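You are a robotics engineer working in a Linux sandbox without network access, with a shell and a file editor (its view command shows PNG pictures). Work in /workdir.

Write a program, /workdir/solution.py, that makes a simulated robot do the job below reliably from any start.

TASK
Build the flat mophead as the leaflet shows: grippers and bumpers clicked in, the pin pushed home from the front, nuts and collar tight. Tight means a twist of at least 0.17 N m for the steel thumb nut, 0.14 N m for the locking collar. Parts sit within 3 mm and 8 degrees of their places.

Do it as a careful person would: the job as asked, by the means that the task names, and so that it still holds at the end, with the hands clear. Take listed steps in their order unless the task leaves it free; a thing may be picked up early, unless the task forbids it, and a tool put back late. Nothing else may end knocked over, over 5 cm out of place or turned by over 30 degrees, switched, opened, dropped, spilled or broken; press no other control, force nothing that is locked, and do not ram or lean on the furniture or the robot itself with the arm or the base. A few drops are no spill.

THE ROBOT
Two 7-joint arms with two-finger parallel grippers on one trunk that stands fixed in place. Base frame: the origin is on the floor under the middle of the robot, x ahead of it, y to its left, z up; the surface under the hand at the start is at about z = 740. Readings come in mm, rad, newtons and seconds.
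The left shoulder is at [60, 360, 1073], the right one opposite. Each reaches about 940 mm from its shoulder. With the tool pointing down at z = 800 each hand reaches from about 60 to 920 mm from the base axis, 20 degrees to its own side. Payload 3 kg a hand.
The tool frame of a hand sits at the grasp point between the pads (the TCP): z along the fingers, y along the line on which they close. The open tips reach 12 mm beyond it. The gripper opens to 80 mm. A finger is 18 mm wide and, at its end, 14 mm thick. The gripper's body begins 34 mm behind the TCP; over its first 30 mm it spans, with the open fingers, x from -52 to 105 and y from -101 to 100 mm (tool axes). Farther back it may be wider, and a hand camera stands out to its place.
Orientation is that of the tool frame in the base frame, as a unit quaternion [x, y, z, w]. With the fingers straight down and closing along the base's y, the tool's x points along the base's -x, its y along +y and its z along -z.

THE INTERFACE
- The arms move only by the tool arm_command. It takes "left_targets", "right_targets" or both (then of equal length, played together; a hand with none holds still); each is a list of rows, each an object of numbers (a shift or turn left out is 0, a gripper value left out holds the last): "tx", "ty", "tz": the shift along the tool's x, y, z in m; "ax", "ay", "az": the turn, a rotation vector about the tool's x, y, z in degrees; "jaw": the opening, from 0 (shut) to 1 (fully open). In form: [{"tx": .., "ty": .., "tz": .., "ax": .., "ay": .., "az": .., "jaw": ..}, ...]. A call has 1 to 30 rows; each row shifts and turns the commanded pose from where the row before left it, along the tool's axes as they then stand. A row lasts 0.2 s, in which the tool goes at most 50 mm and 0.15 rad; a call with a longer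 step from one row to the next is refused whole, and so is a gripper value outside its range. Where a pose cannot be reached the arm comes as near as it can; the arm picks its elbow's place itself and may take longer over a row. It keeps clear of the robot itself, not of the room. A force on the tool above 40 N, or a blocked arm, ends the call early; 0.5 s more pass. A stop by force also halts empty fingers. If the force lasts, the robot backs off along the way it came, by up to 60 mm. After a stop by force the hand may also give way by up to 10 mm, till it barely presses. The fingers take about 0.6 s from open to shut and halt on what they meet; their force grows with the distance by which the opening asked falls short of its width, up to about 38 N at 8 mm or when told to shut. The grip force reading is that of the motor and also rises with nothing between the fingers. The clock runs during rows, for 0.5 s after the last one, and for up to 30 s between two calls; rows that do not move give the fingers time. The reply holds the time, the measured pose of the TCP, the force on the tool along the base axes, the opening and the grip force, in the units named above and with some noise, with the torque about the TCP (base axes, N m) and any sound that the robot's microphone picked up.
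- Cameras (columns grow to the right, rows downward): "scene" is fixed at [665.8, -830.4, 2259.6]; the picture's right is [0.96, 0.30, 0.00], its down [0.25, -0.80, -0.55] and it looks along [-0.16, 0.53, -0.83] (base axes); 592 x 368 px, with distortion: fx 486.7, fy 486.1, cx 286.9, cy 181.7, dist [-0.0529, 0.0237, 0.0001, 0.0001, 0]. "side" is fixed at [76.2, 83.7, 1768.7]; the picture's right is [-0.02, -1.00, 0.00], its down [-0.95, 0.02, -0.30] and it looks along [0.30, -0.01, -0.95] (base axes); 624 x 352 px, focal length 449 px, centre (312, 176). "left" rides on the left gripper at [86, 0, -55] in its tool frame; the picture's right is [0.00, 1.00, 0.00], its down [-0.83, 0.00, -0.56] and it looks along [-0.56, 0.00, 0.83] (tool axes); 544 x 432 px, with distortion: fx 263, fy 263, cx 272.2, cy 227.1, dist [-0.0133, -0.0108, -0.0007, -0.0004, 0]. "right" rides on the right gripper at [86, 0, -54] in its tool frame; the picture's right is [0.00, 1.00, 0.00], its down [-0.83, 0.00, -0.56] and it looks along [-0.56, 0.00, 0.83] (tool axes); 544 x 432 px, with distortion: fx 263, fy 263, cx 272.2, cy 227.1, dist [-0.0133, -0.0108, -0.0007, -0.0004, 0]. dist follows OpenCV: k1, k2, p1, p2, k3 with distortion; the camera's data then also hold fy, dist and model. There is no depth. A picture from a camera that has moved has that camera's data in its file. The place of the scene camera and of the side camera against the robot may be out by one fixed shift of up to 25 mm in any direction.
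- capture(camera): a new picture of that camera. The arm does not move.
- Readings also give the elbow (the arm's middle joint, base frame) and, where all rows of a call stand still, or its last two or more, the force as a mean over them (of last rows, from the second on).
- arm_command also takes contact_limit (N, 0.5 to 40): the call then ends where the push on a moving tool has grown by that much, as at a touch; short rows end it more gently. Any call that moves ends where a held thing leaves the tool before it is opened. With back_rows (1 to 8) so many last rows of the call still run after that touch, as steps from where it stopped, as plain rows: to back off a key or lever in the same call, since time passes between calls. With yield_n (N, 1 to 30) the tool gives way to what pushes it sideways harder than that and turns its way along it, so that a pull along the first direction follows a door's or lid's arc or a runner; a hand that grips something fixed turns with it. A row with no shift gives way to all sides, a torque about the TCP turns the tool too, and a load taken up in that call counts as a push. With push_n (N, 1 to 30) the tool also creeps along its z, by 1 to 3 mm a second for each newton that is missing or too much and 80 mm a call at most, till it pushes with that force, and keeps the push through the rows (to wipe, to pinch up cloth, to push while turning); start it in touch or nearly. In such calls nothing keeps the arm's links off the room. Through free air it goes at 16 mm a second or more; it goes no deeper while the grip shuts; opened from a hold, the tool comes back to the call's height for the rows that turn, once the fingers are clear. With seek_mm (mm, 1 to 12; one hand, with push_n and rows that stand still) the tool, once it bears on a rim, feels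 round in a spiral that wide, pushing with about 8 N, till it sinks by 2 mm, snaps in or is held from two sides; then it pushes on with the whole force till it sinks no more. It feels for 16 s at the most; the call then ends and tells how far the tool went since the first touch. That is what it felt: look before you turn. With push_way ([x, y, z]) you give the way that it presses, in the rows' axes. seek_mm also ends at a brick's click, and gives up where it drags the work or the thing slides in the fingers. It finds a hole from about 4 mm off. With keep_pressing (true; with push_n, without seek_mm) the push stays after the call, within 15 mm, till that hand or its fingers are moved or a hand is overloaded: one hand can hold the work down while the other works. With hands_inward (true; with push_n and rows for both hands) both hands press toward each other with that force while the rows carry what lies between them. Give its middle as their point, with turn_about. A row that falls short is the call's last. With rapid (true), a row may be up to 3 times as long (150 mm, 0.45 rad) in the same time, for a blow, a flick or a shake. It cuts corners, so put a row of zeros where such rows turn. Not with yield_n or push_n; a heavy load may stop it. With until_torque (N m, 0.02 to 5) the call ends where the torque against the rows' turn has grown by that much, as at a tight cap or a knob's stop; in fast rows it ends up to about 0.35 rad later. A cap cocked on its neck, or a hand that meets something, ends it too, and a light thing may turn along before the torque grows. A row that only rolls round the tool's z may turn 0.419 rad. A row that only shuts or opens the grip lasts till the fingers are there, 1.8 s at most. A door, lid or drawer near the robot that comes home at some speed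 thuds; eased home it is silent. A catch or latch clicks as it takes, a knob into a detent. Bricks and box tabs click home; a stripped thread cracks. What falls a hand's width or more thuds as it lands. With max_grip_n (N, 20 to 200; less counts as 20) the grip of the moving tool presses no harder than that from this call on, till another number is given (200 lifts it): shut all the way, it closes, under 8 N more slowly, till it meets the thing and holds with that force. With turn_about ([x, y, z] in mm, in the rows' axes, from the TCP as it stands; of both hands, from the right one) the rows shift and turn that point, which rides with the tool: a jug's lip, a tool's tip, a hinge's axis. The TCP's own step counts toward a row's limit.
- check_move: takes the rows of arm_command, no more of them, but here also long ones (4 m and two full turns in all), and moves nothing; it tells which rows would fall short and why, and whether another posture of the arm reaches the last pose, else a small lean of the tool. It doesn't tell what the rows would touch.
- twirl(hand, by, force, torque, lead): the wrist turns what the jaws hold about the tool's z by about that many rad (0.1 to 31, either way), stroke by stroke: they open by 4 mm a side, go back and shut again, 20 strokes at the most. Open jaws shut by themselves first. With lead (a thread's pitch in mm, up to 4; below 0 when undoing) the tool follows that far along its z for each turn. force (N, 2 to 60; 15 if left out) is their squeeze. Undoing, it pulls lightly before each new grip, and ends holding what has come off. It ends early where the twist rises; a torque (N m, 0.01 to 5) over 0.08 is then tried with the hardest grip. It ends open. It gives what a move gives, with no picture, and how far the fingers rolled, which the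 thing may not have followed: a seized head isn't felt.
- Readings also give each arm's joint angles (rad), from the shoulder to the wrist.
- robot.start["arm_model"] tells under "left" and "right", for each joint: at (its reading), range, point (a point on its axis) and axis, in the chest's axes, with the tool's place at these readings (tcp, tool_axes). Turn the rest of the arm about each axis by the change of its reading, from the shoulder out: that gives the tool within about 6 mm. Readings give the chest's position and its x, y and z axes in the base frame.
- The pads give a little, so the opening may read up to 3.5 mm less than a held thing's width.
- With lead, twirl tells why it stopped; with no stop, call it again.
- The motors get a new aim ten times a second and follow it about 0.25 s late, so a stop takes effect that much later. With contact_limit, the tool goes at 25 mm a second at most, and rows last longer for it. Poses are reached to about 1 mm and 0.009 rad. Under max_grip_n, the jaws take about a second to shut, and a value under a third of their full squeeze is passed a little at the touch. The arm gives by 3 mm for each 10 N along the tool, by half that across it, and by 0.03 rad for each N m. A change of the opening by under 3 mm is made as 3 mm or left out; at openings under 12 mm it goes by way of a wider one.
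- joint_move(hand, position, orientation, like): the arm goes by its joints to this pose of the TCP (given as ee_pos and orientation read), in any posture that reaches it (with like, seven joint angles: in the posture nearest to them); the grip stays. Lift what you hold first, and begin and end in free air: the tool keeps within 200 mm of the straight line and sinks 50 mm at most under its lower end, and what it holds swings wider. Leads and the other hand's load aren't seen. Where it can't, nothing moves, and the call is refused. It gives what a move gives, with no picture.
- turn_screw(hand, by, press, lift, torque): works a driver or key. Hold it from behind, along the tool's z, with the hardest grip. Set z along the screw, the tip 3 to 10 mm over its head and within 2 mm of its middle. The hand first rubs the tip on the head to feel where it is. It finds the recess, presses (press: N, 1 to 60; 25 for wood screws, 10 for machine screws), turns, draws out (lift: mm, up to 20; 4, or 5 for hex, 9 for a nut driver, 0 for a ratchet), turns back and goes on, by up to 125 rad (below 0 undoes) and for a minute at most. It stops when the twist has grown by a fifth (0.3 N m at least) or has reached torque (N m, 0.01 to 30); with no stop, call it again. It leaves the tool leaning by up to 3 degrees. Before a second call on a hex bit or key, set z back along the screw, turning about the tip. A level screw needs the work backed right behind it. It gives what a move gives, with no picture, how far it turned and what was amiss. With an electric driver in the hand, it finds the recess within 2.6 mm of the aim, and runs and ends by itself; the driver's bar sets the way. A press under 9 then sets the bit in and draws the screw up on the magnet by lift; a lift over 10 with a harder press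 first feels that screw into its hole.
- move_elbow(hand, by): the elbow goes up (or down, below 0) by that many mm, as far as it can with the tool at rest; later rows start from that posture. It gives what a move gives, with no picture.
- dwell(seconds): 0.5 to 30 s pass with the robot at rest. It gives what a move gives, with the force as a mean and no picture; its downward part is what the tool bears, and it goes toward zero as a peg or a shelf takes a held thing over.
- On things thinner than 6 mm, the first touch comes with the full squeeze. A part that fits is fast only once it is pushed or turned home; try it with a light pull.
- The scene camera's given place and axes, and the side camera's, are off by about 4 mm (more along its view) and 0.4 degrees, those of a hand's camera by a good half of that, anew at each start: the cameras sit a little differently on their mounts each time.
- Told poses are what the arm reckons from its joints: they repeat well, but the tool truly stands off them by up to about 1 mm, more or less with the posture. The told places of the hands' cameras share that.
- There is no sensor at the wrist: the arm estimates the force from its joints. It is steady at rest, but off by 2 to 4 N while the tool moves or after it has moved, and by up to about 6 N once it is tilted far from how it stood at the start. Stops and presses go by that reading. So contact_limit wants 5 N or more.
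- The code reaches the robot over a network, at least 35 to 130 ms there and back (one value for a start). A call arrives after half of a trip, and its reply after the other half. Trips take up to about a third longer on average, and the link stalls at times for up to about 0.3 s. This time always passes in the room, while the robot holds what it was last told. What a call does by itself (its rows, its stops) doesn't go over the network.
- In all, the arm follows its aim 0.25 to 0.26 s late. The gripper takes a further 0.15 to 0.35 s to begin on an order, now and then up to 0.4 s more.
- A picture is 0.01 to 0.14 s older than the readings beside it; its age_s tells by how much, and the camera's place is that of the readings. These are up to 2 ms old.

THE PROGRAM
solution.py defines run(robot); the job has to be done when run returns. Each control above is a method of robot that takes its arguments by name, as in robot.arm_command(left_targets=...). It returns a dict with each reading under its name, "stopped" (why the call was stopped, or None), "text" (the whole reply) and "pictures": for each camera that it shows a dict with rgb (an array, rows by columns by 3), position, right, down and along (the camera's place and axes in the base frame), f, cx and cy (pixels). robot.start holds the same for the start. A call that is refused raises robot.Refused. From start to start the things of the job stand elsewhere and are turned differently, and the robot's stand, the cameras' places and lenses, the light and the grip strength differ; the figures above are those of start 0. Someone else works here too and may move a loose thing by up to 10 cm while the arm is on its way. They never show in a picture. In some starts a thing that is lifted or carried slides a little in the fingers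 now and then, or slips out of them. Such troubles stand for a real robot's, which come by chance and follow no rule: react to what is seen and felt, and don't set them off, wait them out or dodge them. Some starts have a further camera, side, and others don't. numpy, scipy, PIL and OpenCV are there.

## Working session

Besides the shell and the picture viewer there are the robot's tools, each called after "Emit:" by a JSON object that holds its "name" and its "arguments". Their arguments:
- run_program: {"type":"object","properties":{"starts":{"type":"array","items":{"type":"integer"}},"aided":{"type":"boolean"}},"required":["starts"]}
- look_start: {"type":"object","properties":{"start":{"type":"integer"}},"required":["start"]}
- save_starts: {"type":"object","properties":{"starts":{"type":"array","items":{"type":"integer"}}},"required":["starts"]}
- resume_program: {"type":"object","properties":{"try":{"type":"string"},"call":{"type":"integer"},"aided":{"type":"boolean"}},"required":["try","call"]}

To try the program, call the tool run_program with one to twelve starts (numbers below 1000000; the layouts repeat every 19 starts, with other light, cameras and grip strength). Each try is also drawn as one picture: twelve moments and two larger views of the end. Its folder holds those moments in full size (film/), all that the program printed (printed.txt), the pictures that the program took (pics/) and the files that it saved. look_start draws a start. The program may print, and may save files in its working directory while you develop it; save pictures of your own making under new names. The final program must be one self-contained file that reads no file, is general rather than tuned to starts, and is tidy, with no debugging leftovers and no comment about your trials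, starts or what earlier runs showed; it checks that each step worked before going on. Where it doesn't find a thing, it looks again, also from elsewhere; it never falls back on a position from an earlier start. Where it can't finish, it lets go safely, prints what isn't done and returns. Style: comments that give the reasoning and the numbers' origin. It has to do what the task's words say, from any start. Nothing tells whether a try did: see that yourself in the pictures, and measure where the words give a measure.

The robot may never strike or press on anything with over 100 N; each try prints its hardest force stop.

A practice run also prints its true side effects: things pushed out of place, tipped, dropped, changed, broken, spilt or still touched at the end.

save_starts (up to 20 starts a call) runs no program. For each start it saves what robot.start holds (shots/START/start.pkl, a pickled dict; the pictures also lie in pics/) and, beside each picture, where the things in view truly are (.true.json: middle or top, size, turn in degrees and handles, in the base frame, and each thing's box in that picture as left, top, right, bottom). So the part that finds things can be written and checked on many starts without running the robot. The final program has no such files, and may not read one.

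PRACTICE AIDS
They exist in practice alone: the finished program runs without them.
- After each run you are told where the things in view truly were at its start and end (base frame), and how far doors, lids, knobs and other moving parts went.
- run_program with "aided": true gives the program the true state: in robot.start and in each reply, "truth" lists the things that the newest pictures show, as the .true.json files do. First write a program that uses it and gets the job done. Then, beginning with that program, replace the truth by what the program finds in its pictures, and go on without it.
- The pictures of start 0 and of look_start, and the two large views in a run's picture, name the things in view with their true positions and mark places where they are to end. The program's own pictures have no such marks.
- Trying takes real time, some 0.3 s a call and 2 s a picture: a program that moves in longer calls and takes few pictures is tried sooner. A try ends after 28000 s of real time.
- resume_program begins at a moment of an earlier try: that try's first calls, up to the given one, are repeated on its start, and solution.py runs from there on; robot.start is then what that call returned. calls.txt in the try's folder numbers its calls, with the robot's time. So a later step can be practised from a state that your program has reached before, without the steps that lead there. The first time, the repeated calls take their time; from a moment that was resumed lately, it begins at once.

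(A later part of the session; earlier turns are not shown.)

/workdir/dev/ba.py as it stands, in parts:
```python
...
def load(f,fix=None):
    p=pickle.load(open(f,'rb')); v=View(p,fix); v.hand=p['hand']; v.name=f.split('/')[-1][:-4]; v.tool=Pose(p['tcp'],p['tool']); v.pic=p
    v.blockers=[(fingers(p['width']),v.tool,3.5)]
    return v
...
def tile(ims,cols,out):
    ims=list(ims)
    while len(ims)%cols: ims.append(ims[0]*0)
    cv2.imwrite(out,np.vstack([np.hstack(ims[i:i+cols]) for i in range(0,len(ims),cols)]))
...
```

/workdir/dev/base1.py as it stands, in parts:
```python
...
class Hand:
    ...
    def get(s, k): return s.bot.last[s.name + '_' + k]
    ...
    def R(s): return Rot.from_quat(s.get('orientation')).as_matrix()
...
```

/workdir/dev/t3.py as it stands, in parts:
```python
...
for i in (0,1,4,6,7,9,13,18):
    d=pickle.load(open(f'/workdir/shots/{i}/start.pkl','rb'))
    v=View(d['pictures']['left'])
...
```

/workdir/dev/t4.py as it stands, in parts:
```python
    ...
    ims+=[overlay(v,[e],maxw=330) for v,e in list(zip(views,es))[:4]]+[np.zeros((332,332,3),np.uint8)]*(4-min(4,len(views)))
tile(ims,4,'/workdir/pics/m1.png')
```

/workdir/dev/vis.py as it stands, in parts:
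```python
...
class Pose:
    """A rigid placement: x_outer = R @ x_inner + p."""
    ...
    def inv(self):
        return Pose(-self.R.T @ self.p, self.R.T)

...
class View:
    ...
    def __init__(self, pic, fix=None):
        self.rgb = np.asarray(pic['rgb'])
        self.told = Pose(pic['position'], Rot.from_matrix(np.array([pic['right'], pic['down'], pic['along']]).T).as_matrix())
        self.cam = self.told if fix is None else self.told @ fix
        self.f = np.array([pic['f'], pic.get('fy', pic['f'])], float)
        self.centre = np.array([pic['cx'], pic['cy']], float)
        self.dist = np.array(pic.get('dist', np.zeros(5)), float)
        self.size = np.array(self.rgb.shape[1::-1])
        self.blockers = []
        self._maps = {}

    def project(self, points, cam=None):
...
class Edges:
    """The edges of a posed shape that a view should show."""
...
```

View /workdir/pics/m2.png

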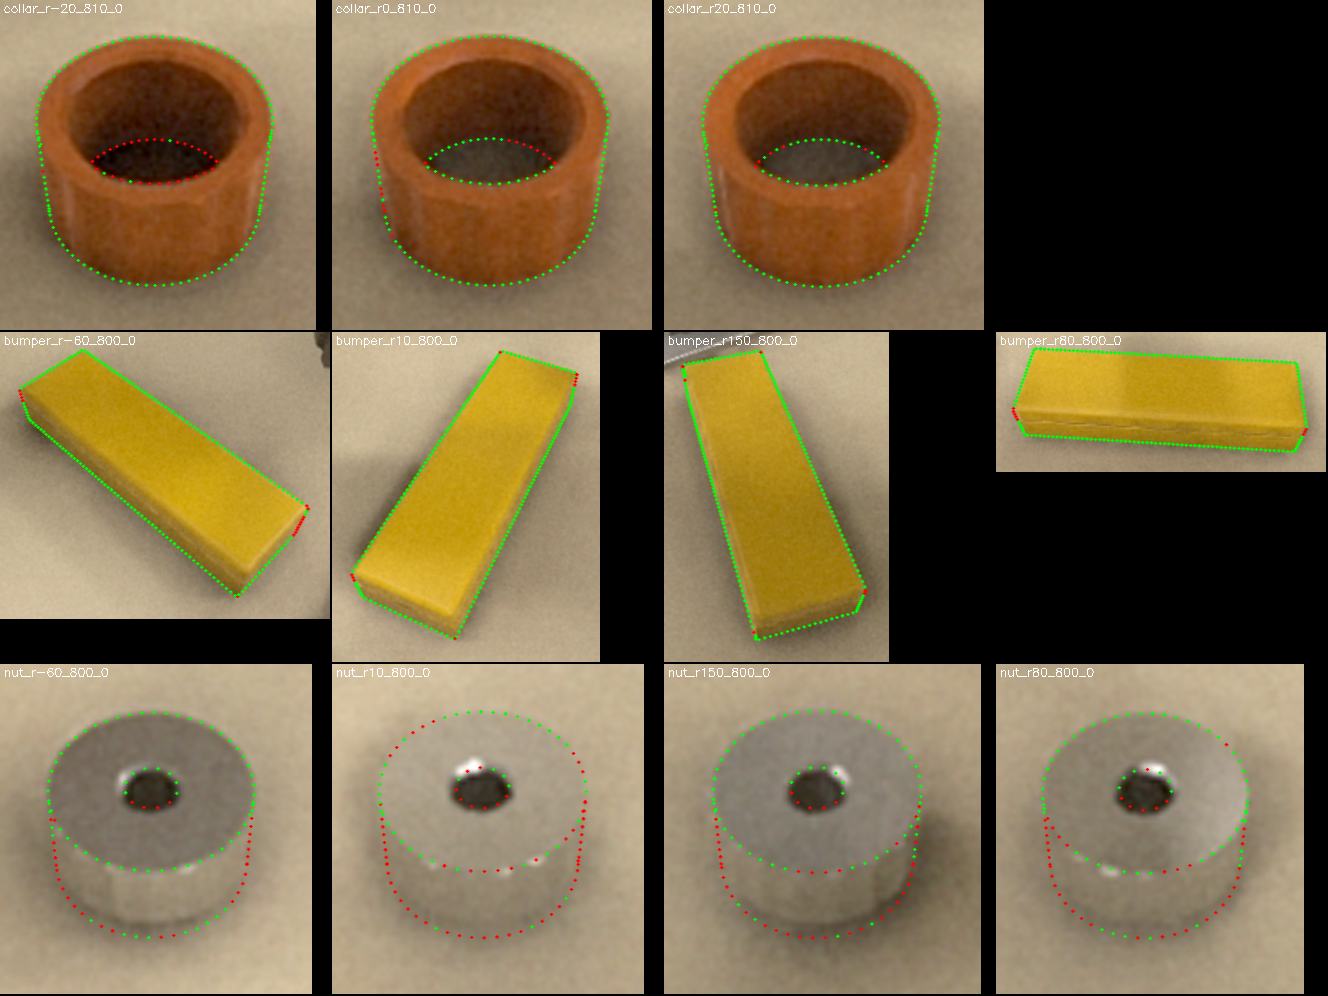

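```bash
cd /workdir
cd dev; cat > t5.py <<'EOF'
from ba import *
F=pickle.load(open('fix8.pkl','rb'))
def pad_edges(w,d):
    P,T,N=[],[],[]
    for s in (1,-1):
        y=np.linspace(w/2+1.5,w/2+7,8)*s
        P+=[np.c_[y*0+d['a'],y,y*0+d['zt']],np.c_[y*0-d['a'],y,y*0+d['zb']]]
        T+=[np.tile([0,1,0],(8,1))]*2; N+=[np.tile([0,0,1],(8,1)),np.tile([0,0,-1],(8,1))]
        z=np.linspace(d['zb']+2,d['zt']-2,14)
        P+=[np.c_[z*0+d['a'],z*0+s*(w/2+d['b']),z]]; T+=[np.tile([0,0,1],(14,1))]; N+=[np.tile([0,s,0],(14,1))]
    return np.vstack(P),np.vstack(T),np.vstack(N)
def match(v,w,d,reach):
    P,T,N=pad_edges(w,d); e=Edges.__new__(Edges); e.view=v
    px=v.project(v.tool(P)); al=v.project(v.tool(P+T))-px; n=(al/np.linalg.norm(al,axis=1)[:,None])[:,::-1]*[1,-1]
    out=v.project(v.tool(P+N))-px; n*=np.sign((n*out).sum(1))[:,None]
    e.normal=n; e.side=-np.ones(len(P)); e.tones=np.array(['black']*len(P)); e.pixels=px; e.match(px,reach); return e
if __name__=='__main__':
  for h in ('left','right'):
    views=[load(f,F[h]) for f in sorted(glob.glob(f'/workdir/runs/007_start8/*_{h[0]}[-0-9]*.pkl'))]
    rel=[v.told.inv@v.tool for v in views]
    m=Pose(np.mean([r.p for r in rel],0),Rot.from_matrix([r.R for r in rel]).mean().as_matrix()); print(h,m.inv.p.round(2),np.std([r.p for r in rel],0).round(2),m.inv.R.T.round(4).tolist())
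    for v in views: v.tool=v.told@m
    d=dict(a=8.5,b=8.6,zt=12,zb=-4.5,y=0); ks=['b','zt','zb','y']
    for reach in (5,3,2):
        es=[match(v,80,d,reach) for v in views]
        def res(x):
            dd=dict(d); dd.update(zip(ks,x)); P=pad_edges(80,dd)[0]+[0,dd['y'],0]
            return np.concatenate([((v.project(v.tool(P))-e.found)*e.normal).sum(1)*e.weight for v,e in zip(views,es)])
        r=least_squares(res,[d[k] for k in ks],loss='cauchy',f_scale=.3); d.update(zip(ks,r.x))
    print(d,np.median(np.abs(r.fun)))
EOF
python3 t5.py
```

```text
left [ 8.558e+01  7.000e-02 -5.492e+01] [0.17 0.21 0.19] [[-0.001, 1.0, 0.0002], [-0.8272, -0.0007, -0.5619], [-0.5619, -0.0008, 0.8272]]
{'a': 8.5, 'b': np.float64(9.474038458994691), 'zt': np.float64(9.854288005132187), 'zb': np.float64(-5.488748525258067), 'y': np.float64(0.2846852145069376)} 0.07884563259482269
right [ 8.542e+01 -5.000e-02 -5.418e+01] [0.32 0.32 0.24] [[-0.0013, 1.0, 0.0], [-0.8271, -0.001, -0.562], [-0.562, -0.0007, 0.8271]]
{'a': 8.5, 'b': np.float64(9.54856861051948), 'zt': np.float64(10.430296953423607), 'zb': np.float64(-4.842211599125244), 'y': np.float64(0.18672509667908693)} 0.09222194789203009
```

```bash
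mkdir -p /workdir/src; cd /workdir/src; python3 - <<'EOF'
s=open('/workdir/dev/vis.py').read()
EOF
cat > a_geo.py <<'EOF'
import itertools

import cv2
import numpy as np
from scipy.spatial.transform import Rotation


# ---------------------------------------------------------------------------------------------
# Geometry. Lengths are in mm and angles in degrees, unless a name says otherwise.
# ---------------------------------------------------------------------------------------------

def rot(axis, degrees):
    return cv2.Rodrigues(np.eye(3)['xyz'.index(axis)] * np.radians(degrees))[0]


def turn_of(matrix):
    """The rotation vector of a matrix, in degrees."""
    return np.degrees(Rotation.from_matrix(matrix).as_rotvec())


def wrap(angle, period=360.0):
    return (angle + period / 2) % period - period / 2


def norm(vector):
    return float(np.linalg.norm(vector))


class Pose:
    """A rigid placement: outer = R @ inner + p."""

    def __init__(self, p=(0, 0, 0), R=None):
        self.p = np.array(p, float)
        self.R = np.eye(3) if R is None else np.array(R, float)

    def __matmul__(self, other):
        return Pose(self.R @ other.p + self.p, self.R @ other.R)

    def __call__(self, points):
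        return np.asarray(points, float) @ self.R.T + self.p

    def __repr__(self):
        return f'({self.p[0]:.1f}, {self.p[1]:.1f}, {self.p[2]:.1f}; yaw {self.yaw:.1f}, lean {self.lean:.1f})'

    @property
    def inv(self):
        return Pose(-self.R.T @ self.p, self.R.T)

    @property
    def yaw(self):
        """Taken from the y axis, which stays level when a tool tilts forward."""
        return float(np.degrees(np.arctan2(-self.R[0, 1], self.R[1, 1])))

    @property
    def lean(self):
        return float(np.degrees(np.arccos(min(1.0, abs(self.R[2, 2])))))

    def moved(self, shift):
        return Pose(self.p + shift, self.R)

    def raised(self, by):
        return self.moved((0, 0, by))

    def at_height(self, z):
        return Pose((*self.p[:2], z), self.R)

    def nudged(self, by):
        """Shifted by by[:3] and turned by by[3:], both in its own axes."""
        return self @ Pose(by[:3], cv2.Rodrigues(np.radians(by[3:6]))[0])

    def to(self, other):
        """The nudge that takes this pose to the other."""
        step = self.inv @ other
        return np.r_[step.p, turn_of(step.R)]


def level(x, y, z, yaw=0.0):
    return Pose((x, y, z), rot('z', yaw))


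def downward(p, yaw=0.0, tilt=0.0):
    """A tool pose with the fingers down, tilted away from the camera's side by tilt."""
    return Pose(p, rot('z', yaw) @ rot('y', 180 - tilt))


def spaced(lo, hi, step):
    count = max(1, int(round((hi - lo) / step)))
    return lo + (np.arange(count) + 0.5) * (hi - lo) / count


class Box:
    """A box along a part's axes. The tone names its colour; drawn tells if its edges are matched."""

    def __init__(self, x, y, z, tone='grey', drawn=True):
        self.lo, self.hi = np.sort(np.array([x, y, z], float), axis=1).T
        self.tone, self.drawn = tone, drawn

    def enter(self, eye, rays, grow=0.0):
        """How far along each ray the solid begins (inf for a miss)."""
        rays = np.where(np.abs(rays) < 1e-9, 1e-9, rays)
        a, b = (self.lo - grow - eye) / rays, (self.hi + grow - eye) / rays
        near, far = np.minimum(a, b).max(1), np.maximum(a, b).min(1)
        return np.where((near < far) & (far > 0), near, np.inf)

    def distance(self, points):
        out = np.maximum(self.lo - points, points - self.hi)
        return np.linalg.norm(np.maximum(out, 0), axis=1) + np.minimum(out.max(1), 0)

    def outline(self, eye, step):
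        """Points along the edges, and the edges' directions there."""
        points, tangents = [], []
        for k in range(3):
            i, j = (k + 1) % 3, (k + 2) % 3
            along = spaced(self.lo[k], self.hi[k], step)
            for a, b in itertools.product((self.lo, self.hi), repeat=2):
                edge = np.empty((len(along), 3))
                edge[:, i], edge[:, j], edge[:, k] = a[i], b[j], along
                points.append(edge)
                tangents.append(np.tile(np.eye(3)[k], (len(along), 1)))
        return np.vstack(points), np.vstack(tangents)


class Round:
    """A cylinder along one of a part's axes; with a bore it is a tube."""

    def __init__(self, axis, at, radius, span, tone='grey', drawn=True, bore=0.0):
        self.k = 'xyz'.index(axis)
        self.across = [i for i in range(3) if i != self.k]
        self.at, self.radius, self.span = np.array(at, float), radius, np.sort(span)
        self.tone, self.drawn, self.bore = tone, drawn, bore

    def _within(self, eye, rays, radius):
        e, d = eye[self.across] - self.at, rays[:, self.across]
        a, b = (d * d).sum(1) + 1e-12, d @ e
        root = np.sqrt(np.maximum(b * b - a * (e @ e - radius * radius), 0))
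        return (-b - root) / a, (-b + root) / a

    def enter(self, eye, rays, grow=0.0):
        d = np.where(np.abs(rays[:, self.k]) < 1e-9, 1e-9, rays[:, self.k])
        a, b = (self.span[0] - grow - eye[self.k]) / d, (self.span[1] + grow - eye[self.k]) / d
        near, far = self._within(eye, rays, self.radius + grow)
        near, far = np.maximum(near, np.minimum(a, b)), np.minimum(far, np.maximum(a, b))
        if self.bore:
            first, last = self._within(eye, rays, self.bore - grow)
            near = np.where((first < near) & (near < last), last, near)
        return np.where((near < far) & (far > 0), near, np.inf)

    def _lift(self, across, along):
        points = np.empty((len(across), 3))
        points[:, self.across], points[:, self.k] = across, along
        return points

    def rims(self, step):
        points, tangents = [], []
        for radius in filter(None, (self.radius, self.bore)):
            angle = spaced(0, 2 * np.pi, min(step / radius, 0.5))
            ring = np.c_[np.cos(angle), np.sin(angle)]
            for end in self.span:
                points.append(self._lift(self.at + radius * ring, end))
                tangents.append(self._lift(ring[:, ::-1] * [-1, 1], 0))
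        return points, tangents

    def outline(self, eye, step):
        """The rims, and the two lines along which the eye's rays graze the side."""
        points, tangents = self.rims(step)
        e = eye[self.across] - self.at
        half = np.arccos(min(1.0, self.radius / (np.hypot(*e) + 1e-9)))
        along = spaced(*self.span, step)
        for angle in np.arctan2(e[1], e[0]) + np.array([-half, half]):
            graze = self.at + self.radius * np.array([np.cos(angle), np.sin(angle)])
            points.append(self._lift(np.tile(graze, (len(along), 1)), along))
            tangents.append(self._lift(np.zeros((len(along), 2)), 1))
        return np.vstack(points), np.vstack(tangents)


class Hole(Round):
    """A narrow bore, of which only the mouths are seen."""

    def __init__(self, axis, at, radius, span):
        super().__init__(axis, at, radius, span, 'hole')

    def enter(self, eye, rays, grow=0.0):
        return np.full(len(rays), np.inf)

    def outline(self, eye, step):
        return tuple(map(np.vstack, self.rims(step / 2)))


def first_hit(solids, eye, rays, grow=0.0):
    depth = np.array([solid.enter(eye, rays, grow) for solid in solids])
    return depth.min(0), depth.argmin(0)


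# ---------------------------------------------------------------------------------------------
# The parts, as measured in close pictures. Each has its origin under its middle, as it stands
# on the table. The frame's x runs along it, and its y points to the back.
# ---------------------------------------------------------------------------------------------

SIDES = (1, -1)
CORNERS = tuple(itertools.product(SIDES, SIDES))
PLATE = 10.0                # the frame's thickness
BLOCK_TOP = 24.0            # the top of the blocks that carry the studs
STUD_X, STUD_TOP = 64.0, 51.0
RING_X, RING_Y, RING_TOP = 124.0, 24.0, 14.0
PEG_X, PEG_Y, PEG_TOP = 176.0, 26.0, 17.0
CLAMP_HOLE = 12.5           # from the clamp's middle
CHEEK, FORK_TOP, FORK_FLOOR, FORK_HOLE = 14.4, 44.8, 18.5, 34.0
SOCKET_TOP = 95.5
PIN_HEAD, PIN_SHAFT = 17.3, 32.2    # the pin's origin is on its axis, under the head; x to the tip

SHAPES = {
    'frame': [Box((-190, 190), (-45, 45), (0, PLATE), drawn=False)]
    + [Box((s * 42.15, s * 77.85), (-9.85, 9.85), (PLATE, BLOCK_TOP - 0.1), 'black') for s in SIDES]
    + [Round('z', (s * STUD_X, 0), 3, (BLOCK_TOP - 0.1, STUD_TOP), drawn=False) for s in SIDES]
    + [Round('z', (s * RING_X, t * RING_Y), 14.4, (PLATE, RING_TOP), 'black', bore=10.65) for s, t in CORNERS]
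    + [Box((s * 22.6, s * 37.85), (t * 5.6, t * 9.9), (PLATE, BLOCK_TOP - 0.1), 'black') for s, t in CORNERS]
    + [Round('z', (s * PEG_X, t * PEG_Y), 4, (PLATE, PEG_TOP), drawn=False) for s, t in CORNERS],
    'gripper': [Round('z', (0, 0), 14.3, (5.5, 14.2), 'blue'), Round('z', (0, 0), 10, (0, 5.5), 'blue', drawn=False)],
    'bumper': [Box((-13.85, 13.85), (-46.8, 46.8), (0.4, 14.9), 'yellow')],
    'fork': [Box((-21.65, 21.65), (-14.2, 14.2), (0.3, 17), 'green'), Round('x', (0, 8.9), 4.8, (-37.1, 37.1), 'green')]
    + [Box((-13.8, 13.8), (s * 7.5, s * CHEEK), (17, FORK_TOP - 0.2), 'green') for s in SIDES]
    + [Hole('y', (0, FORK_HOLE), 4.5, (s * 7.5, s * CHEEK)) for s in SIDES],
    'clamp': [Box((-26.3, 26.3), (-14.35, 14.35), (0, 16.8)), Hole('z', (CLAMP_HOLE, 0), 3.75, (6, 16.8))],
    'nut': [Round('z', (0, 0), 12, (3, 13.8)), Hole('z', (0, 0), 3, (3, 13.8))],
    'socket': [Box((-11.8, 11.8), (-6.85, 6.85), (0, 33.3), 'black'), Hole('y', (0, 15.4), 4.35, (-6.85, 6.85)),
               Round('z', (0, 0), 15.7, (33.3, 77.8), 'black'), Round('z', (0, 0), 13.9, (77.8, 95), 'black')],
    'pin': [Round('x', (0, 0), 7.2, (-PIN_HEAD, 0), 'red'), Round('x', (0, 0), 3.95, (0, PIN_SHAFT - 0.5))],
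    'collar': [Round('z', (0, 0), 19.65, (0.2, 21.7), 'red', bore=15.2)],
}


def fingers(width):
    """The fingers at an opening, in tool axes: the pad with its holder, and the stem above."""
    return [Box(x, (s * (width / 2 + lo), s * (width / 2 + hi)), z)
            for s in SIDES for x, lo, hi, z in (((-9, 9), 0, 14.5, (-6, 10.5)), ((-10.5, 10.5), 9, 21, (-18, -4)),
                                                ((-10.5, 10.5), 12, 27, (-40, -18)))]
EOF
cat > b_vis.py <<'EOF'


# ---------------------------------------------------------------------------------------------
# Seeing: a shape's edges are laid over a picture and moved until they lie on its edges.
# ---------------------------------------------------------------------------------------------

class View:
    """One picture with its camera. fix is the camera's true pose in the axes of the told one."""

    def __init__(self, picture, fix=None):
        self.rgb = np.asarray(picture['rgb'])
        axes = np.array([picture['right'], picture['down'], picture['along']]).T
        self.told = Pose(picture['position'], Rotation.from_matrix(axes).as_matrix())
        self.camera = self.told if fix is None else self.told @ fix
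        self.focal = np.array([picture['f'], picture.get('fy', picture['f'])], float)
        self.centre = np.array([picture['cx'], picture['cy']], float)
        self.dist = np.array(picture.get('dist', np.zeros(5)), float)
        self.size = np.array(self.rgb.shape[1::-1])
        self.tool = None
        self.hand = []
        self._maps = {}

    def project(self, points):
        local = self.camera.inv(points)
        x, y = np.moveaxis(local[..., :2] / np.maximum(local[..., 2:], 1e-3), -1, 0)
        k1, k2, p1, p2, k3 = self.dist
        r2 = np.minimum(x * x + y * y, 2.5)     # the lens model folds back outside the picture
        gain = 1 + r2 * (k1 + r2 * (k2 + r2 * k3))
        bent = [x * gain + 2 * p1 * x * y + p2 * (r2 + 2 * x * x), y * gain + 2 * p2 * x * y + p1 * (r2 + 2 * y * y)]
        return np.stack(bent, -1) * self.focal + self.centre

    def rays(self, pixels):
        flat = (np.asarray(pixels, float).reshape(-1, 1, 2) - self.centre) / self.focal
        flat = cv2.undistortPoints(flat, np.eye(3), self.dist).reshape(-1, 2)
        return np.c_[flat, np.ones(len(flat))] @ self.camera.R.T

    def at_height(self, pixels, z):
        rays = self.rays(pixels)
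        return self.camera.p + rays * ((z - self.camera.p[2]) / np.minimum(rays[:, 2:], -1e-3))

    def shows(self, points, others=(), margin=1.0):
        """Which points lie in the picture, hidden neither by the fingers nor by the other things."""
        pixels = self.project(points)
        seen = ((pixels > 4) & (pixels < self.size - 5)).all(-1)
        for solids, pose, grow in self.hand + [(solids, pose, margin) for solids, pose in others]:
            if seen.any():
                eye = pose.inv(self.camera.p)
                seen[seen] = first_hit(solids, eye, pose.inv(points[seen]) - eye, grow)[0] > 1
        return seen

    def map(self, name):
        """Lab colours, or a measure that rises into things of one tone whatever the light."""
        if name not in self._maps:
            if name == 'lab':
                lab = cv2.cvtColor(self.rgb.astype(np.float32) / 255, cv2.COLOR_RGB2Lab)
                self._maps[name] = cv2.GaussianBlur(lab, (0, 0), 0.6)
            else:
                r, g, b = cv2.split(cv2.GaussianBlur(self.rgb.astype(np.float32), (0, 0), 0.7))
                total = r + g + b + 20
                self._maps.update(black=-0.35 * np.log(total), blue=(b - r) / total, yellow=(g - b) / total,
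                                  green=1.3 * (g - r) / total, red=(r - g) / total)
        return self._maps[name]

    def sample(self, name, pixels):
        at = np.asarray(pixels, np.float32)
        return cv2.remap(self.map(name), at[..., 0], at[..., 1], cv2.INTER_LINEAR, borderMode=cv2.BORDER_REPLICATE)


class Edges:
    """Points on edges of a shape, with their normals in a view. side is +1 where the tone lies
    along the normal, -1 where it lies against it and 0 where the contrast may go either way."""

    def __init__(self, view, points, normals, tones, side):
        self.view, self.points, self.normals, self.tones, self.side = view, points, normals, tones, side

    @classmethod
    def of(cls, view, shape, pose, others=(), spacing=3.5):
        """The edges that the view should show, about spacing pixels apart."""
        eye = pose.inv(view.camera.p)
        drawn = [solid for solid in shape if solid.drawn]
        outlines = [solid.outline(eye, spacing * norm(eye) / view.focal[0]) for solid in drawn]
        points, tangents = (np.vstack(column) for column in zip(*outlines))
        tones = np.concatenate([[solid.tone] * len(line[0]) for solid, line in zip(drawn, outlines)])
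        pixels = view.project(pose(points))
        along = view.project(pose(points + tangents * 0.5)) - pixels
        length = np.linalg.norm(along, axis=1)
        keep = view.shows(pose(points), others) & (first_hit(shape, eye, points - eye, -0.06)[0] > 1)
        keep &= length > 0.1 * view.focal[0] / np.linalg.norm(points - eye, axis=1)     # not seen end-on
        points, tones, pixels = points[keep], tones[keep], pixels[keep]
        normals = (along[keep] / length[keep, None])[:, ::-1] * [1, -1]
        side = np.zeros(len(points))
        names = np.array([solid.tone for solid in shape])
        for sign in SIDES if len(points) else ():
            depth, which = first_hit(shape, eye, view.rays(pixels + sign * 0.7 * normals) @ pose.R)
            side += sign * (np.isfinite(depth) & (names[which] == tones))
        # Of coloured solids only the silhouette is sure to show; bare metal shows its creases too.
        either = np.isin(tones, ('grey', 'hole'))
        side[either] = 0
        keep = either | (side != 0)
        return cls(view, points[keep], normals[keep], tones[keep], side[keep])

    def strength(self, pose, offsets):
        """How much the picture looks like this edge, at offsets (half a pixel apart) along each normal."""
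        wider = np.r_[offsets[0] - np.arange(4, 0, -1) / 2, offsets, offsets[-1] + np.arange(1, 5) / 2]
        grid = self.view.project(pose(self.points))[:, None] + wider[None, :, None] * self.normals[:, None]
        lab = self.view.sample('lab', grid)
        strength = np.linalg.norm(lab[:, 5:-3] - lab[:, 3:-5], axis=2)
        for tone in set(self.tones[self.side != 0]):
            rows = (self.tones == tone) & (self.side != 0)
            tint = self.view.sample(tone, grid[rows])
            strength[rows] *= np.clip((tint[:, 8:] - tint[:, :-8]) * self.side[rows, None] / 0.08, 0, 1)
        return strength

    def match(self, pose, reach):
        """Finds the picture's edge within reach pixels of each point; a strong, near one wins."""
        offsets = np.arange(-reach, reach + 0.1, 0.5)
        strength = self.strength(pose, offsets)
        peaks = np.zeros_like(strength)
        inner = strength[:, 1:-1]
        peaks[:, 1:-1] = np.where((inner >= strength[:, :-2]) & (inner > strength[:, 2:]), inner, 0)
        best = (np.sqrt(peaks) * np.exp(-0.75 * (offsets / reach) ** 2)).argmax(1).clip(1, len(offsets) - 2)
        rows = np.arange(len(best))
        a, b, c = (strength[rows, best + k] for k in (-1, 0, 1))
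        offset = offsets[best] + np.clip(0.25 * (a - c) / np.minimum(a - 2 * b + c, -1e-6), -0.25, 0.25)
        self.found = self.view.project(pose(self.points)) + offset[:, None] * self.normals
        self.weight = np.clip((peaks[rows, best] - 0.8) / 2.5, 0, 1)    # grain makes steps of under 1

    def misses(self, pose):
        return ((self.view.project(pose(self.points)) - self.found) * self.normals).sum(1)


class Fit:
    """A pose found in pictures. share is the part of the expected edge points that were met within a
    pixel, count their number, and spread the pose's standard errors in its own axes."""

    def __init__(self, pose, share=0.0, count=0, spread=None, edges=()):
        self.pose, self.share, self.count, self.edges = pose, share, count, edges
        self.spread = np.full(6, np.inf) if spread is None else spread


def fit_edges(edges_at, pose, slack, reaches=(6, 4, 2.5, 2)):
    """Robust least squares on the pose. slack is how far it may be off, in its own six freedoms."""
    slack = np.array(slack, float) + 1e-4
    start, nudge = pose, np.zeros(6)
    for reach in reaches:
        edges = [e for e in edges_at(pose) if len(e.points)]
        if sum(len(e.points) for e in edges) < 8:
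            return Fit(pose)
        for e in edges:
            e.match(pose, reach)

        def misses(by):
            return np.concatenate([e.misses(start.nudged(by)) for e in edges])

        base = misses(nudge)
        slope = np.stack([(misses(nudge + 0.01 * axis) - base) / 0.01 for axis in np.eye(6)], 1)
        trust = np.concatenate([e.weight for e in edges])
        step = np.zeros(6)
        for _ in range(8):
            # Neighbouring points err alike, so each counts as if it were good to 0.8 pixel only.
            weight = trust / (1 + ((base + slope @ step) / (reach / 4)) ** 2) ** 1.5 / 0.8 ** 2
            normal = slope.T @ (slope * weight[:, None]) + np.diag(slack ** -2)
            step = -np.linalg.solve(normal, slope.T @ (weight * base) + nudge / slack ** 2)
        nudge = nudge + step
        pose = start.nudged(nudge)
    met = np.minimum(2 * trust, 1) * (np.abs(base + slope @ step) < 1)
    return Fit(pose, float(met.mean()), int(met.sum()), np.sqrt(np.diag(np.linalg.inv(normal))), edges)


def fit_shape(views, shape, pose, slack, others=(), reaches=(6, 4, 2.5, 2)):
    return fit_edges(lambda at: [Edges.of(view, shape, at, others) for view in views], pose, slack, reaches)


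def camera_fix(view, width):
    """The camera's true place on its mount, from the two black pads, whose place in the tool is known.

    The told turn of the camera is good to 0.25 degrees, which matters little so near by.
    """
    points, inward = [], []
    for s in SIDES:
        y, z = s * (width / 2 + np.linspace(2, 7.5, 8)), np.linspace(-3, 8, 14)
        points += [np.c_[0 * y + 8.5, y, 0 * y + 10.15], np.c_[0 * y - 8.5, y, 0 * y - 5.15],
                   np.c_[0 * z + 8.5, 0 * z + s * (width / 2 + 9.5), z]]
        inward += [[0, 0, -1]] * 8 + [[0, 0, 1]] * 8 + [[0, -s, 0]] * 14
    points, inward = np.vstack(points), np.array(inward, float)
    tangents = np.cross(inward, [1, 0, 0])

    def edges_at(pose):
        pixels = view.project(pose(points))
        normals = (view.project(pose(points + tangents)) - pixels)[:, ::-1] * [1, -1]
        normals /= np.linalg.norm(normals, axis=1)[:, None]
        side = np.sign(((view.project(pose(points + inward)) - pixels) * normals).sum(1))
        return [Edges(view, points, normals, np.array(['black'] * len(points)), side)]

    slack = (6, 6, 6, 0, 0, 0.3)
    starts = [view.tool.moved(view.camera.R @ shift) for shift in itertools.product((-2.5, 2.5), (-2.5, 2.5), (-4, 4))]
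    best = max((fit_edges(edges_at, start, slack, (10, 6, 3, 2)) for start in starts), key=lambda fit: fit.share)
    best = fit_edges(edges_at, best.pose, slack, (2, 2))
    return view.told.inv @ view.tool @ best.pose.inv @ view.camera, best.share
EOF
cat > c_arm.py <<'EOF'


# ---------------------------------------------------------------------------------------------
# Moving
# ---------------------------------------------------------------------------------------------

class Trouble(Exception):
    """A step did not go as it should; it may be tried again."""


class Link:
    """The robot, with its latest readings."""

    def __init__(self, robot):
        self.robot, self.readings = robot, robot.start

    def call(self, control, **arguments):
        try:
            reply = getattr(self.robot, control)(**arguments)
        except self.robot.Refused as refusal:
            raise Trouble(f'{control} was refused: {refusal}') from None
        if 'left_ee_pos' in reply:
            self.readings = reply
        return reply


def as_row(step):
    return dict(zip(('tx', 'ty', 'tz', 'ax', 'ay', 'az'), map(float, np.r_[step[:3] / 1000, step[3:]])))


STILL = {'tx': 0.0}


class Arm:
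    def __init__(self, link, name):
        self.link, self.name = link, name
        self.side = 1 if name == 'left' else -1
        start = link.robot.start
        model = start['arm_model'][name]
        chest = Pose(start['chest position'], np.array(start['chest axes']).T)
        self.zero, self.limits = np.array(model['at']), np.array(model['range'])
        self.pivots, self.axes = chest(model['point']), np.array(model['axis']) @ chest.R.T
        self.tool_at_zero = chest @ Pose(model['tcp'], Rotation.from_matrix(np.array(model['tool_axes']).T).as_matrix())
        self.fix = Pose()
        self.mounts = []

    def read(self, what):
        return self.link.readings[f'{self.name}_{what}']

    @property
    def pose(self):
        return Pose(self.read('ee_pos'), Rotation.from_quat(self.read('orientation')).as_matrix())

    @property
    def joints(self):
        return np.array(self.read('joint angles'), float)

    @property
    def width(self):
        return float(self.read('grip_width'))

    @property
    def force(self):
        return np.array(self.read('ft_force'), float)

    def forward(self, joints):
        """The tool's pose at these joint angles (rad), and its Jacobian."""
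        chain, pivots, axes = Pose(), [], []
        for pivot, axis, angle in zip(self.pivots, self.axes, joints - self.zero):
            pivots.append(chain(pivot))
            axes.append(chain.R @ axis)
            turn = cv2.Rodrigues(axis * angle)[0]
            chain = chain @ Pose(pivot - turn @ pivot, turn)
        tool = chain @ self.tool_at_zero
        return tool, np.vstack([np.cross(axes, tool.p - np.array(pivots)).T, np.array(axes).T])

    def solve(self, pose, swivel=0.0, near=None):
        """Joint angles that reach the pose well within their ranges, or None.

        The third joint is held at swivel. At 0 the elbow stands straight over the line from the
        shoulder to the wrist, where it is farthest from walls, the table and the other arm.
        """
        if near is None:
            out = pose.p - 200 * pose.R[:, 2] - self.pivots[0]
            bearing = np.degrees(np.arctan2(out[1], out[0]))
            roll = self.side * (pose.yaw - bearing)
            roll = wrap(roll - np.degrees(self.limits[6].mean())) + np.degrees(self.limits[6].mean())
            near = [np.radians(-self.side * bearing) - swivel, 0.4, 0, 2.0, 0, 0.8, np.radians(roll)]
        joints, free = np.array(near, float), [0, 1, 3, 4, 5, 6]
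        joints[2] = swivel
        for _ in range(25):
            tool, jacobian = self.forward(joints)
            error = np.r_[pose.p - tool.p, cv2.Rodrigues(pose.R @ tool.R.T)[0].ravel()]
            if norm(error[:3]) < 0.2 and norm(error[3:]) < 0.002:
                # Under 0.75 rad the elbow is all but straight and the arm can't follow short rows.
                margins = np.minimum(joints - self.limits[:, 0], self.limits[:, 1] - joints)
                return joints if margins.min() > 0.1 and joints[3] > 0.75 else None
            step = np.linalg.lstsq(jacobian[:, free], error, rcond=1e-7)[0]
            joints[free] += step * min(1.0, 0.5 / np.abs(step).max())
        return None

    def rows(self, rows, **options):
        for first in range(0, len(rows), 30):
            reply = self.link.call('arm_command', **{f'{self.name}_targets': rows[first:first + 30]}, **options)
            if reply['stopped']:
                break
        return reply

    def line(self, *goals, stride=40.0, rest=0, jaw=None, **options):
        """Goes straight through the goals, stride mm a row at most, and then rests for some rows."""
        rows, here = [], self.pose
        for goal in goals:
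            whole = here.to(goal)
            count = int(max(1, np.ceil(norm(whole[:3]) / stride), np.ceil(norm(whole[3:]) / 7)))
            way = [here.nudged(whole * k / count) for k in range(count + 1)]
            rows += [as_row(a.to(b)) for a, b in zip(way, way[1:])]
            here = goal
        if jaw is not None:
            rows[0]['jaw'] = jaw / 80
        return self.rows(rows + [STILL] * rest, **options)

    def settle(self, goal, within=0.35, tries=4):
        """The joints stick by up to 1 mm, so what the readings still lack is asked for again."""
        for _ in range(tries):
            if norm(goal.p[:2] - self.pose.p[:2]) < within and abs(goal.p[2] - self.pose.p[2]) < 0.7 and norm(self.pose.to(goal)[3:]) < 0.45:
                break
            self.line(goal, rest=1)

    def posture(self, pose, joints):
        return self.link.call('joint_move', hand=self.name, position=pose.p.tolist(),
                              orientation=Rotation.from_matrix(pose.R).as_quat().tolist(), like=joints.tolist())

    def jaw(self, width, **options):
        return self.rows([{'jaw': float(np.clip(width / 80, 0, 1))}], **options)

    def view_of(self, picture):
        view = View(picture, self.fix)
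        # The camera's pose is told in finer steps than the tool's, so the tool is placed from it.
        self.mounts.append(view.told.inv @ self.pose)
        mount = Pose(np.median([m.p for m in self.mounts], axis=0), Rotation.from_matrix([m.R for m in self.mounts]).mean().as_matrix())
        view.tool = view.told @ mount
        view.hand = [(fingers(self.width), view.tool, 1.5)]
        return view

    def look(self):
        return self.view_of(self.link.call('capture', camera=self.name)['pictures'][self.name])
EOF
cd /workdir; cat > dev/lib.py <<'EOF'
import sys,glob,pickle,os,json
for _f in sorted(glob.glob('/workdir/src/[a-w]_*.py')): exec(compile(open(_f).read(),_f,'exec'))
def overlay(v,fits,size=330,pad=12,name='',box=None):
    items=[(e,f.pose) for f in fits for e in f.edges if e.view is v]
    if box is None:
        px=np.vstack([v.project(P(e.points)) for e,P in items]) if items else np.array([[0,0],v.size])
        lo=np.maximum(px.min(0)-pad,0).astype(int); hi=np.minimum(px.max(0)+pad,v.size).astype(int)
    else: lo,hi=np.array(box[:2]),np.array(box[2:])
    scale=size/max(hi-lo)
    im=(255*(v.rgb[lo[1]:hi[1],lo[0]:hi[0],::-1]/255.)**0.7).astype(np.uint8)
    im=cv2.resize(im,None,fx=scale,fy=scale,interpolation=cv2.INTER_CUBIC)
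    for e,P in items:
        for p,w in zip(v.project(P(e.points)),e.weight*(np.abs(e.misses(P))<1)):
            q=(p-lo+0.5)*scale-0.5; cv2.circle(im,tuple((q*4).round().astype(int)),4,(0,255,0) if w>0.3 else (0,0,255),-1,cv2.LINE_AA,2)
    im=cv2.rotate(im,cv2.ROTATE_180); o=np.zeros((size+2,size+2,3),np.uint8); o[:im.shape[0],:im.shape[1]]=im
    cv2.putText(o,name,(3,12),0,0.45,(255,255,255),1)
    return o
def tile(ims,cols,out='/workdir/pics/m1.png'):
    ims=list(ims)
    while len(ims)%cols: ims.append(ims[0]*0)
    cv2.imwrite(out,np.vstack([np.hstack(ims[i:i+cols]) for i in range(0,len(ims),cols)]))
class FakeRobot:
    def __init__(s,i): s.start=pickle.load(open(f'/workdir/shots/{i}/start.pkl','rb'))
EOF
cat > dev/t6.py <<'EOF'
from lib import *
import time
for i in range(19):
    link=Link(FakeRobot(i)); s=f'{i} '
    for h in ('left','right'):
        a=Arm(link,h); v=a.view_of(link.readings['pictures'][h]); t=time.time()
        fix,share=camera_fix(v,a.width); s+=f'{h} {fix.p.round(2)} {turn_of(fix.R).round(2)} {share:.2f} | '
        q=a.solve(a.pose); assert q is not None
    print(s, (a.forward(a.joints)[0].p-a.pose.p).round(1))
print(time.time()-t)
EOF
cd dev; python3 t6.py
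```

```text
0 left [-2.22 -0.35  2.34] [-0.    0.11 -0.17] 1.00 | right [0.02 4.35 1.47] [ 0.    0.21 -0.32] 1.00 |  [-0.1  0.4  0.5]
1 left [-1.61  0.16  2.77] [-0.    0.03 -0.05] 0.98 | right [ 1.62  1.79 -0.02] [ 0.   -0.19  0.28] 1.00 |  [ 0.4 -0.   0.9]
2 left [-1.18  1.83  0.43] [ 0.    0.22 -0.33] 0.98 | right [ 2.44 -0.49 -3.71] [-0.   -0.14  0.2 ] 1.00 |  [-0.1  0.2 -0.3]
3 left [0.49 0.7  0.19] [ 0.   -0.2   0.29] 0.95 | right [-1.03  1.17  1.2 ] [ 0.   -0.16  0.23] 1.00 |  [ 0.3 -0.5  0.7]
4 left [ 2.11  0.33 -0.65] [-0.    0.04 -0.06] 0.97 | right [ 2.26  0.42 -2.76] [ 0.   -0.09  0.14] 0.97 |  [-0.6 -0.2 -0.4]
5 left [-0.62 -0.52  0.38] [ 0.    0.13 -0.19] 0.97 | right [-1.02  0.34  1.24] [-0.   -0.1   0.14] 1.00 |  [0.1 0.3 0.7]
6 left [ 0.68  1.   -0.76] [-0.   -0.12  0.18] 1.00 | right [ 0.01 -0.49 -3.04] [-0.   -0.05  0.08] 1.00 |  [-0.2 -0.1 -0.4]
7 left [-1.26  0.15  0.84] [ 0.   -0.01  0.02] 1.00 | right [0.05 1.51 2.97] [-0.    0.02 -0.03] 1.00 |  [ 0.5 -0.4  0.5]
8 left [ 0.55  1.04 -0.14] [ 0.   -0.18  0.26] 1.00 | right [-0.51  0.65 -5.41] [ 0.   -0.03  0.05] 1.00 |  [-0.1  0.7  0.6]
9 left [-0.74  0.26 -2.56] [-0.    0.06 -0.08] 1.00 | right [-0.92  0.64  3.67] [ 0.   -0.2   0.29] 0.98 |  [-0.1  0.3 -0.2]
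10 left [ 3.03  0.42 -6.46] [ 0.   -0.07  0.1 ] 1.00 | right [1.56 1.34 0.62] [ 0.   -0.2   0.29] 1.00 |  [-0.1  0.1  0.1]
11 left [-3.04 -0.68  4.29] [ 0.   -0.09  0.14] 1.00 | right [-1.52 -2.15 -5.68] [ 0.   -0.03  0.04] 1.00 |  [-0.2 -0.7 -0.6]
12 left [2.41 1.33 3.51] [ 0.    0.07 -0.1 ] 1.00 | right [ 2.45 -2.38  4.45] [-0.   -0.31  0.45] 1.00 |  [ 0.1  0.2 -0. ]
13 left [-0.19 -1.2   1.67] [ 0.    0.21 -0.31] 1.00 | right [ 0.11 -0.97 -4.07] [ 0.   0.2 -0.3] 1.00 |  [-0.2  0.7 -0.4]
14 left [-0.69  0.38  3.15] [ 0.    0.34 -0.49] 1.00 | right [-0.08  1.38 -0.38] [-0.    0.06 -0.09] 0.93 |  [ 0.6 -0.1  0.4]
15 left [ 0.63 -1.08  1.12] [ 0.  0. -0.] 1.00 | right [1.01 1.64 1.  ] [ 0.    0.11 -0.16] 1.00 |  [ 0.3  0.1 -0.1]
16 left [ 2.17 -1.63  4.43] [ 0.   -0.08  0.12] 0.97 | right [-0.54  1.41 -4.88] [ 0.   -0.08  0.11] 0.92 |  [ 0.4 -0.3  0.2]
17 left [-0.48 -1.14  2.63] [ 0.    0.22 -0.32] 1.00 | right [2.1  0.37 0.41] [-0.   -0.05  0.08] 1.00 |  [-0.5 -0.2  0. ]
18 left [ 0.53 -1.77  0.78] [ 0.   -0.12  0.17] 1.00 | right [ 0.69  0.85 -1.18] [ 0.    0.03 -0.04] 1.00 |  [-0.6  0.7  0.2]
0.029591083526611328
```

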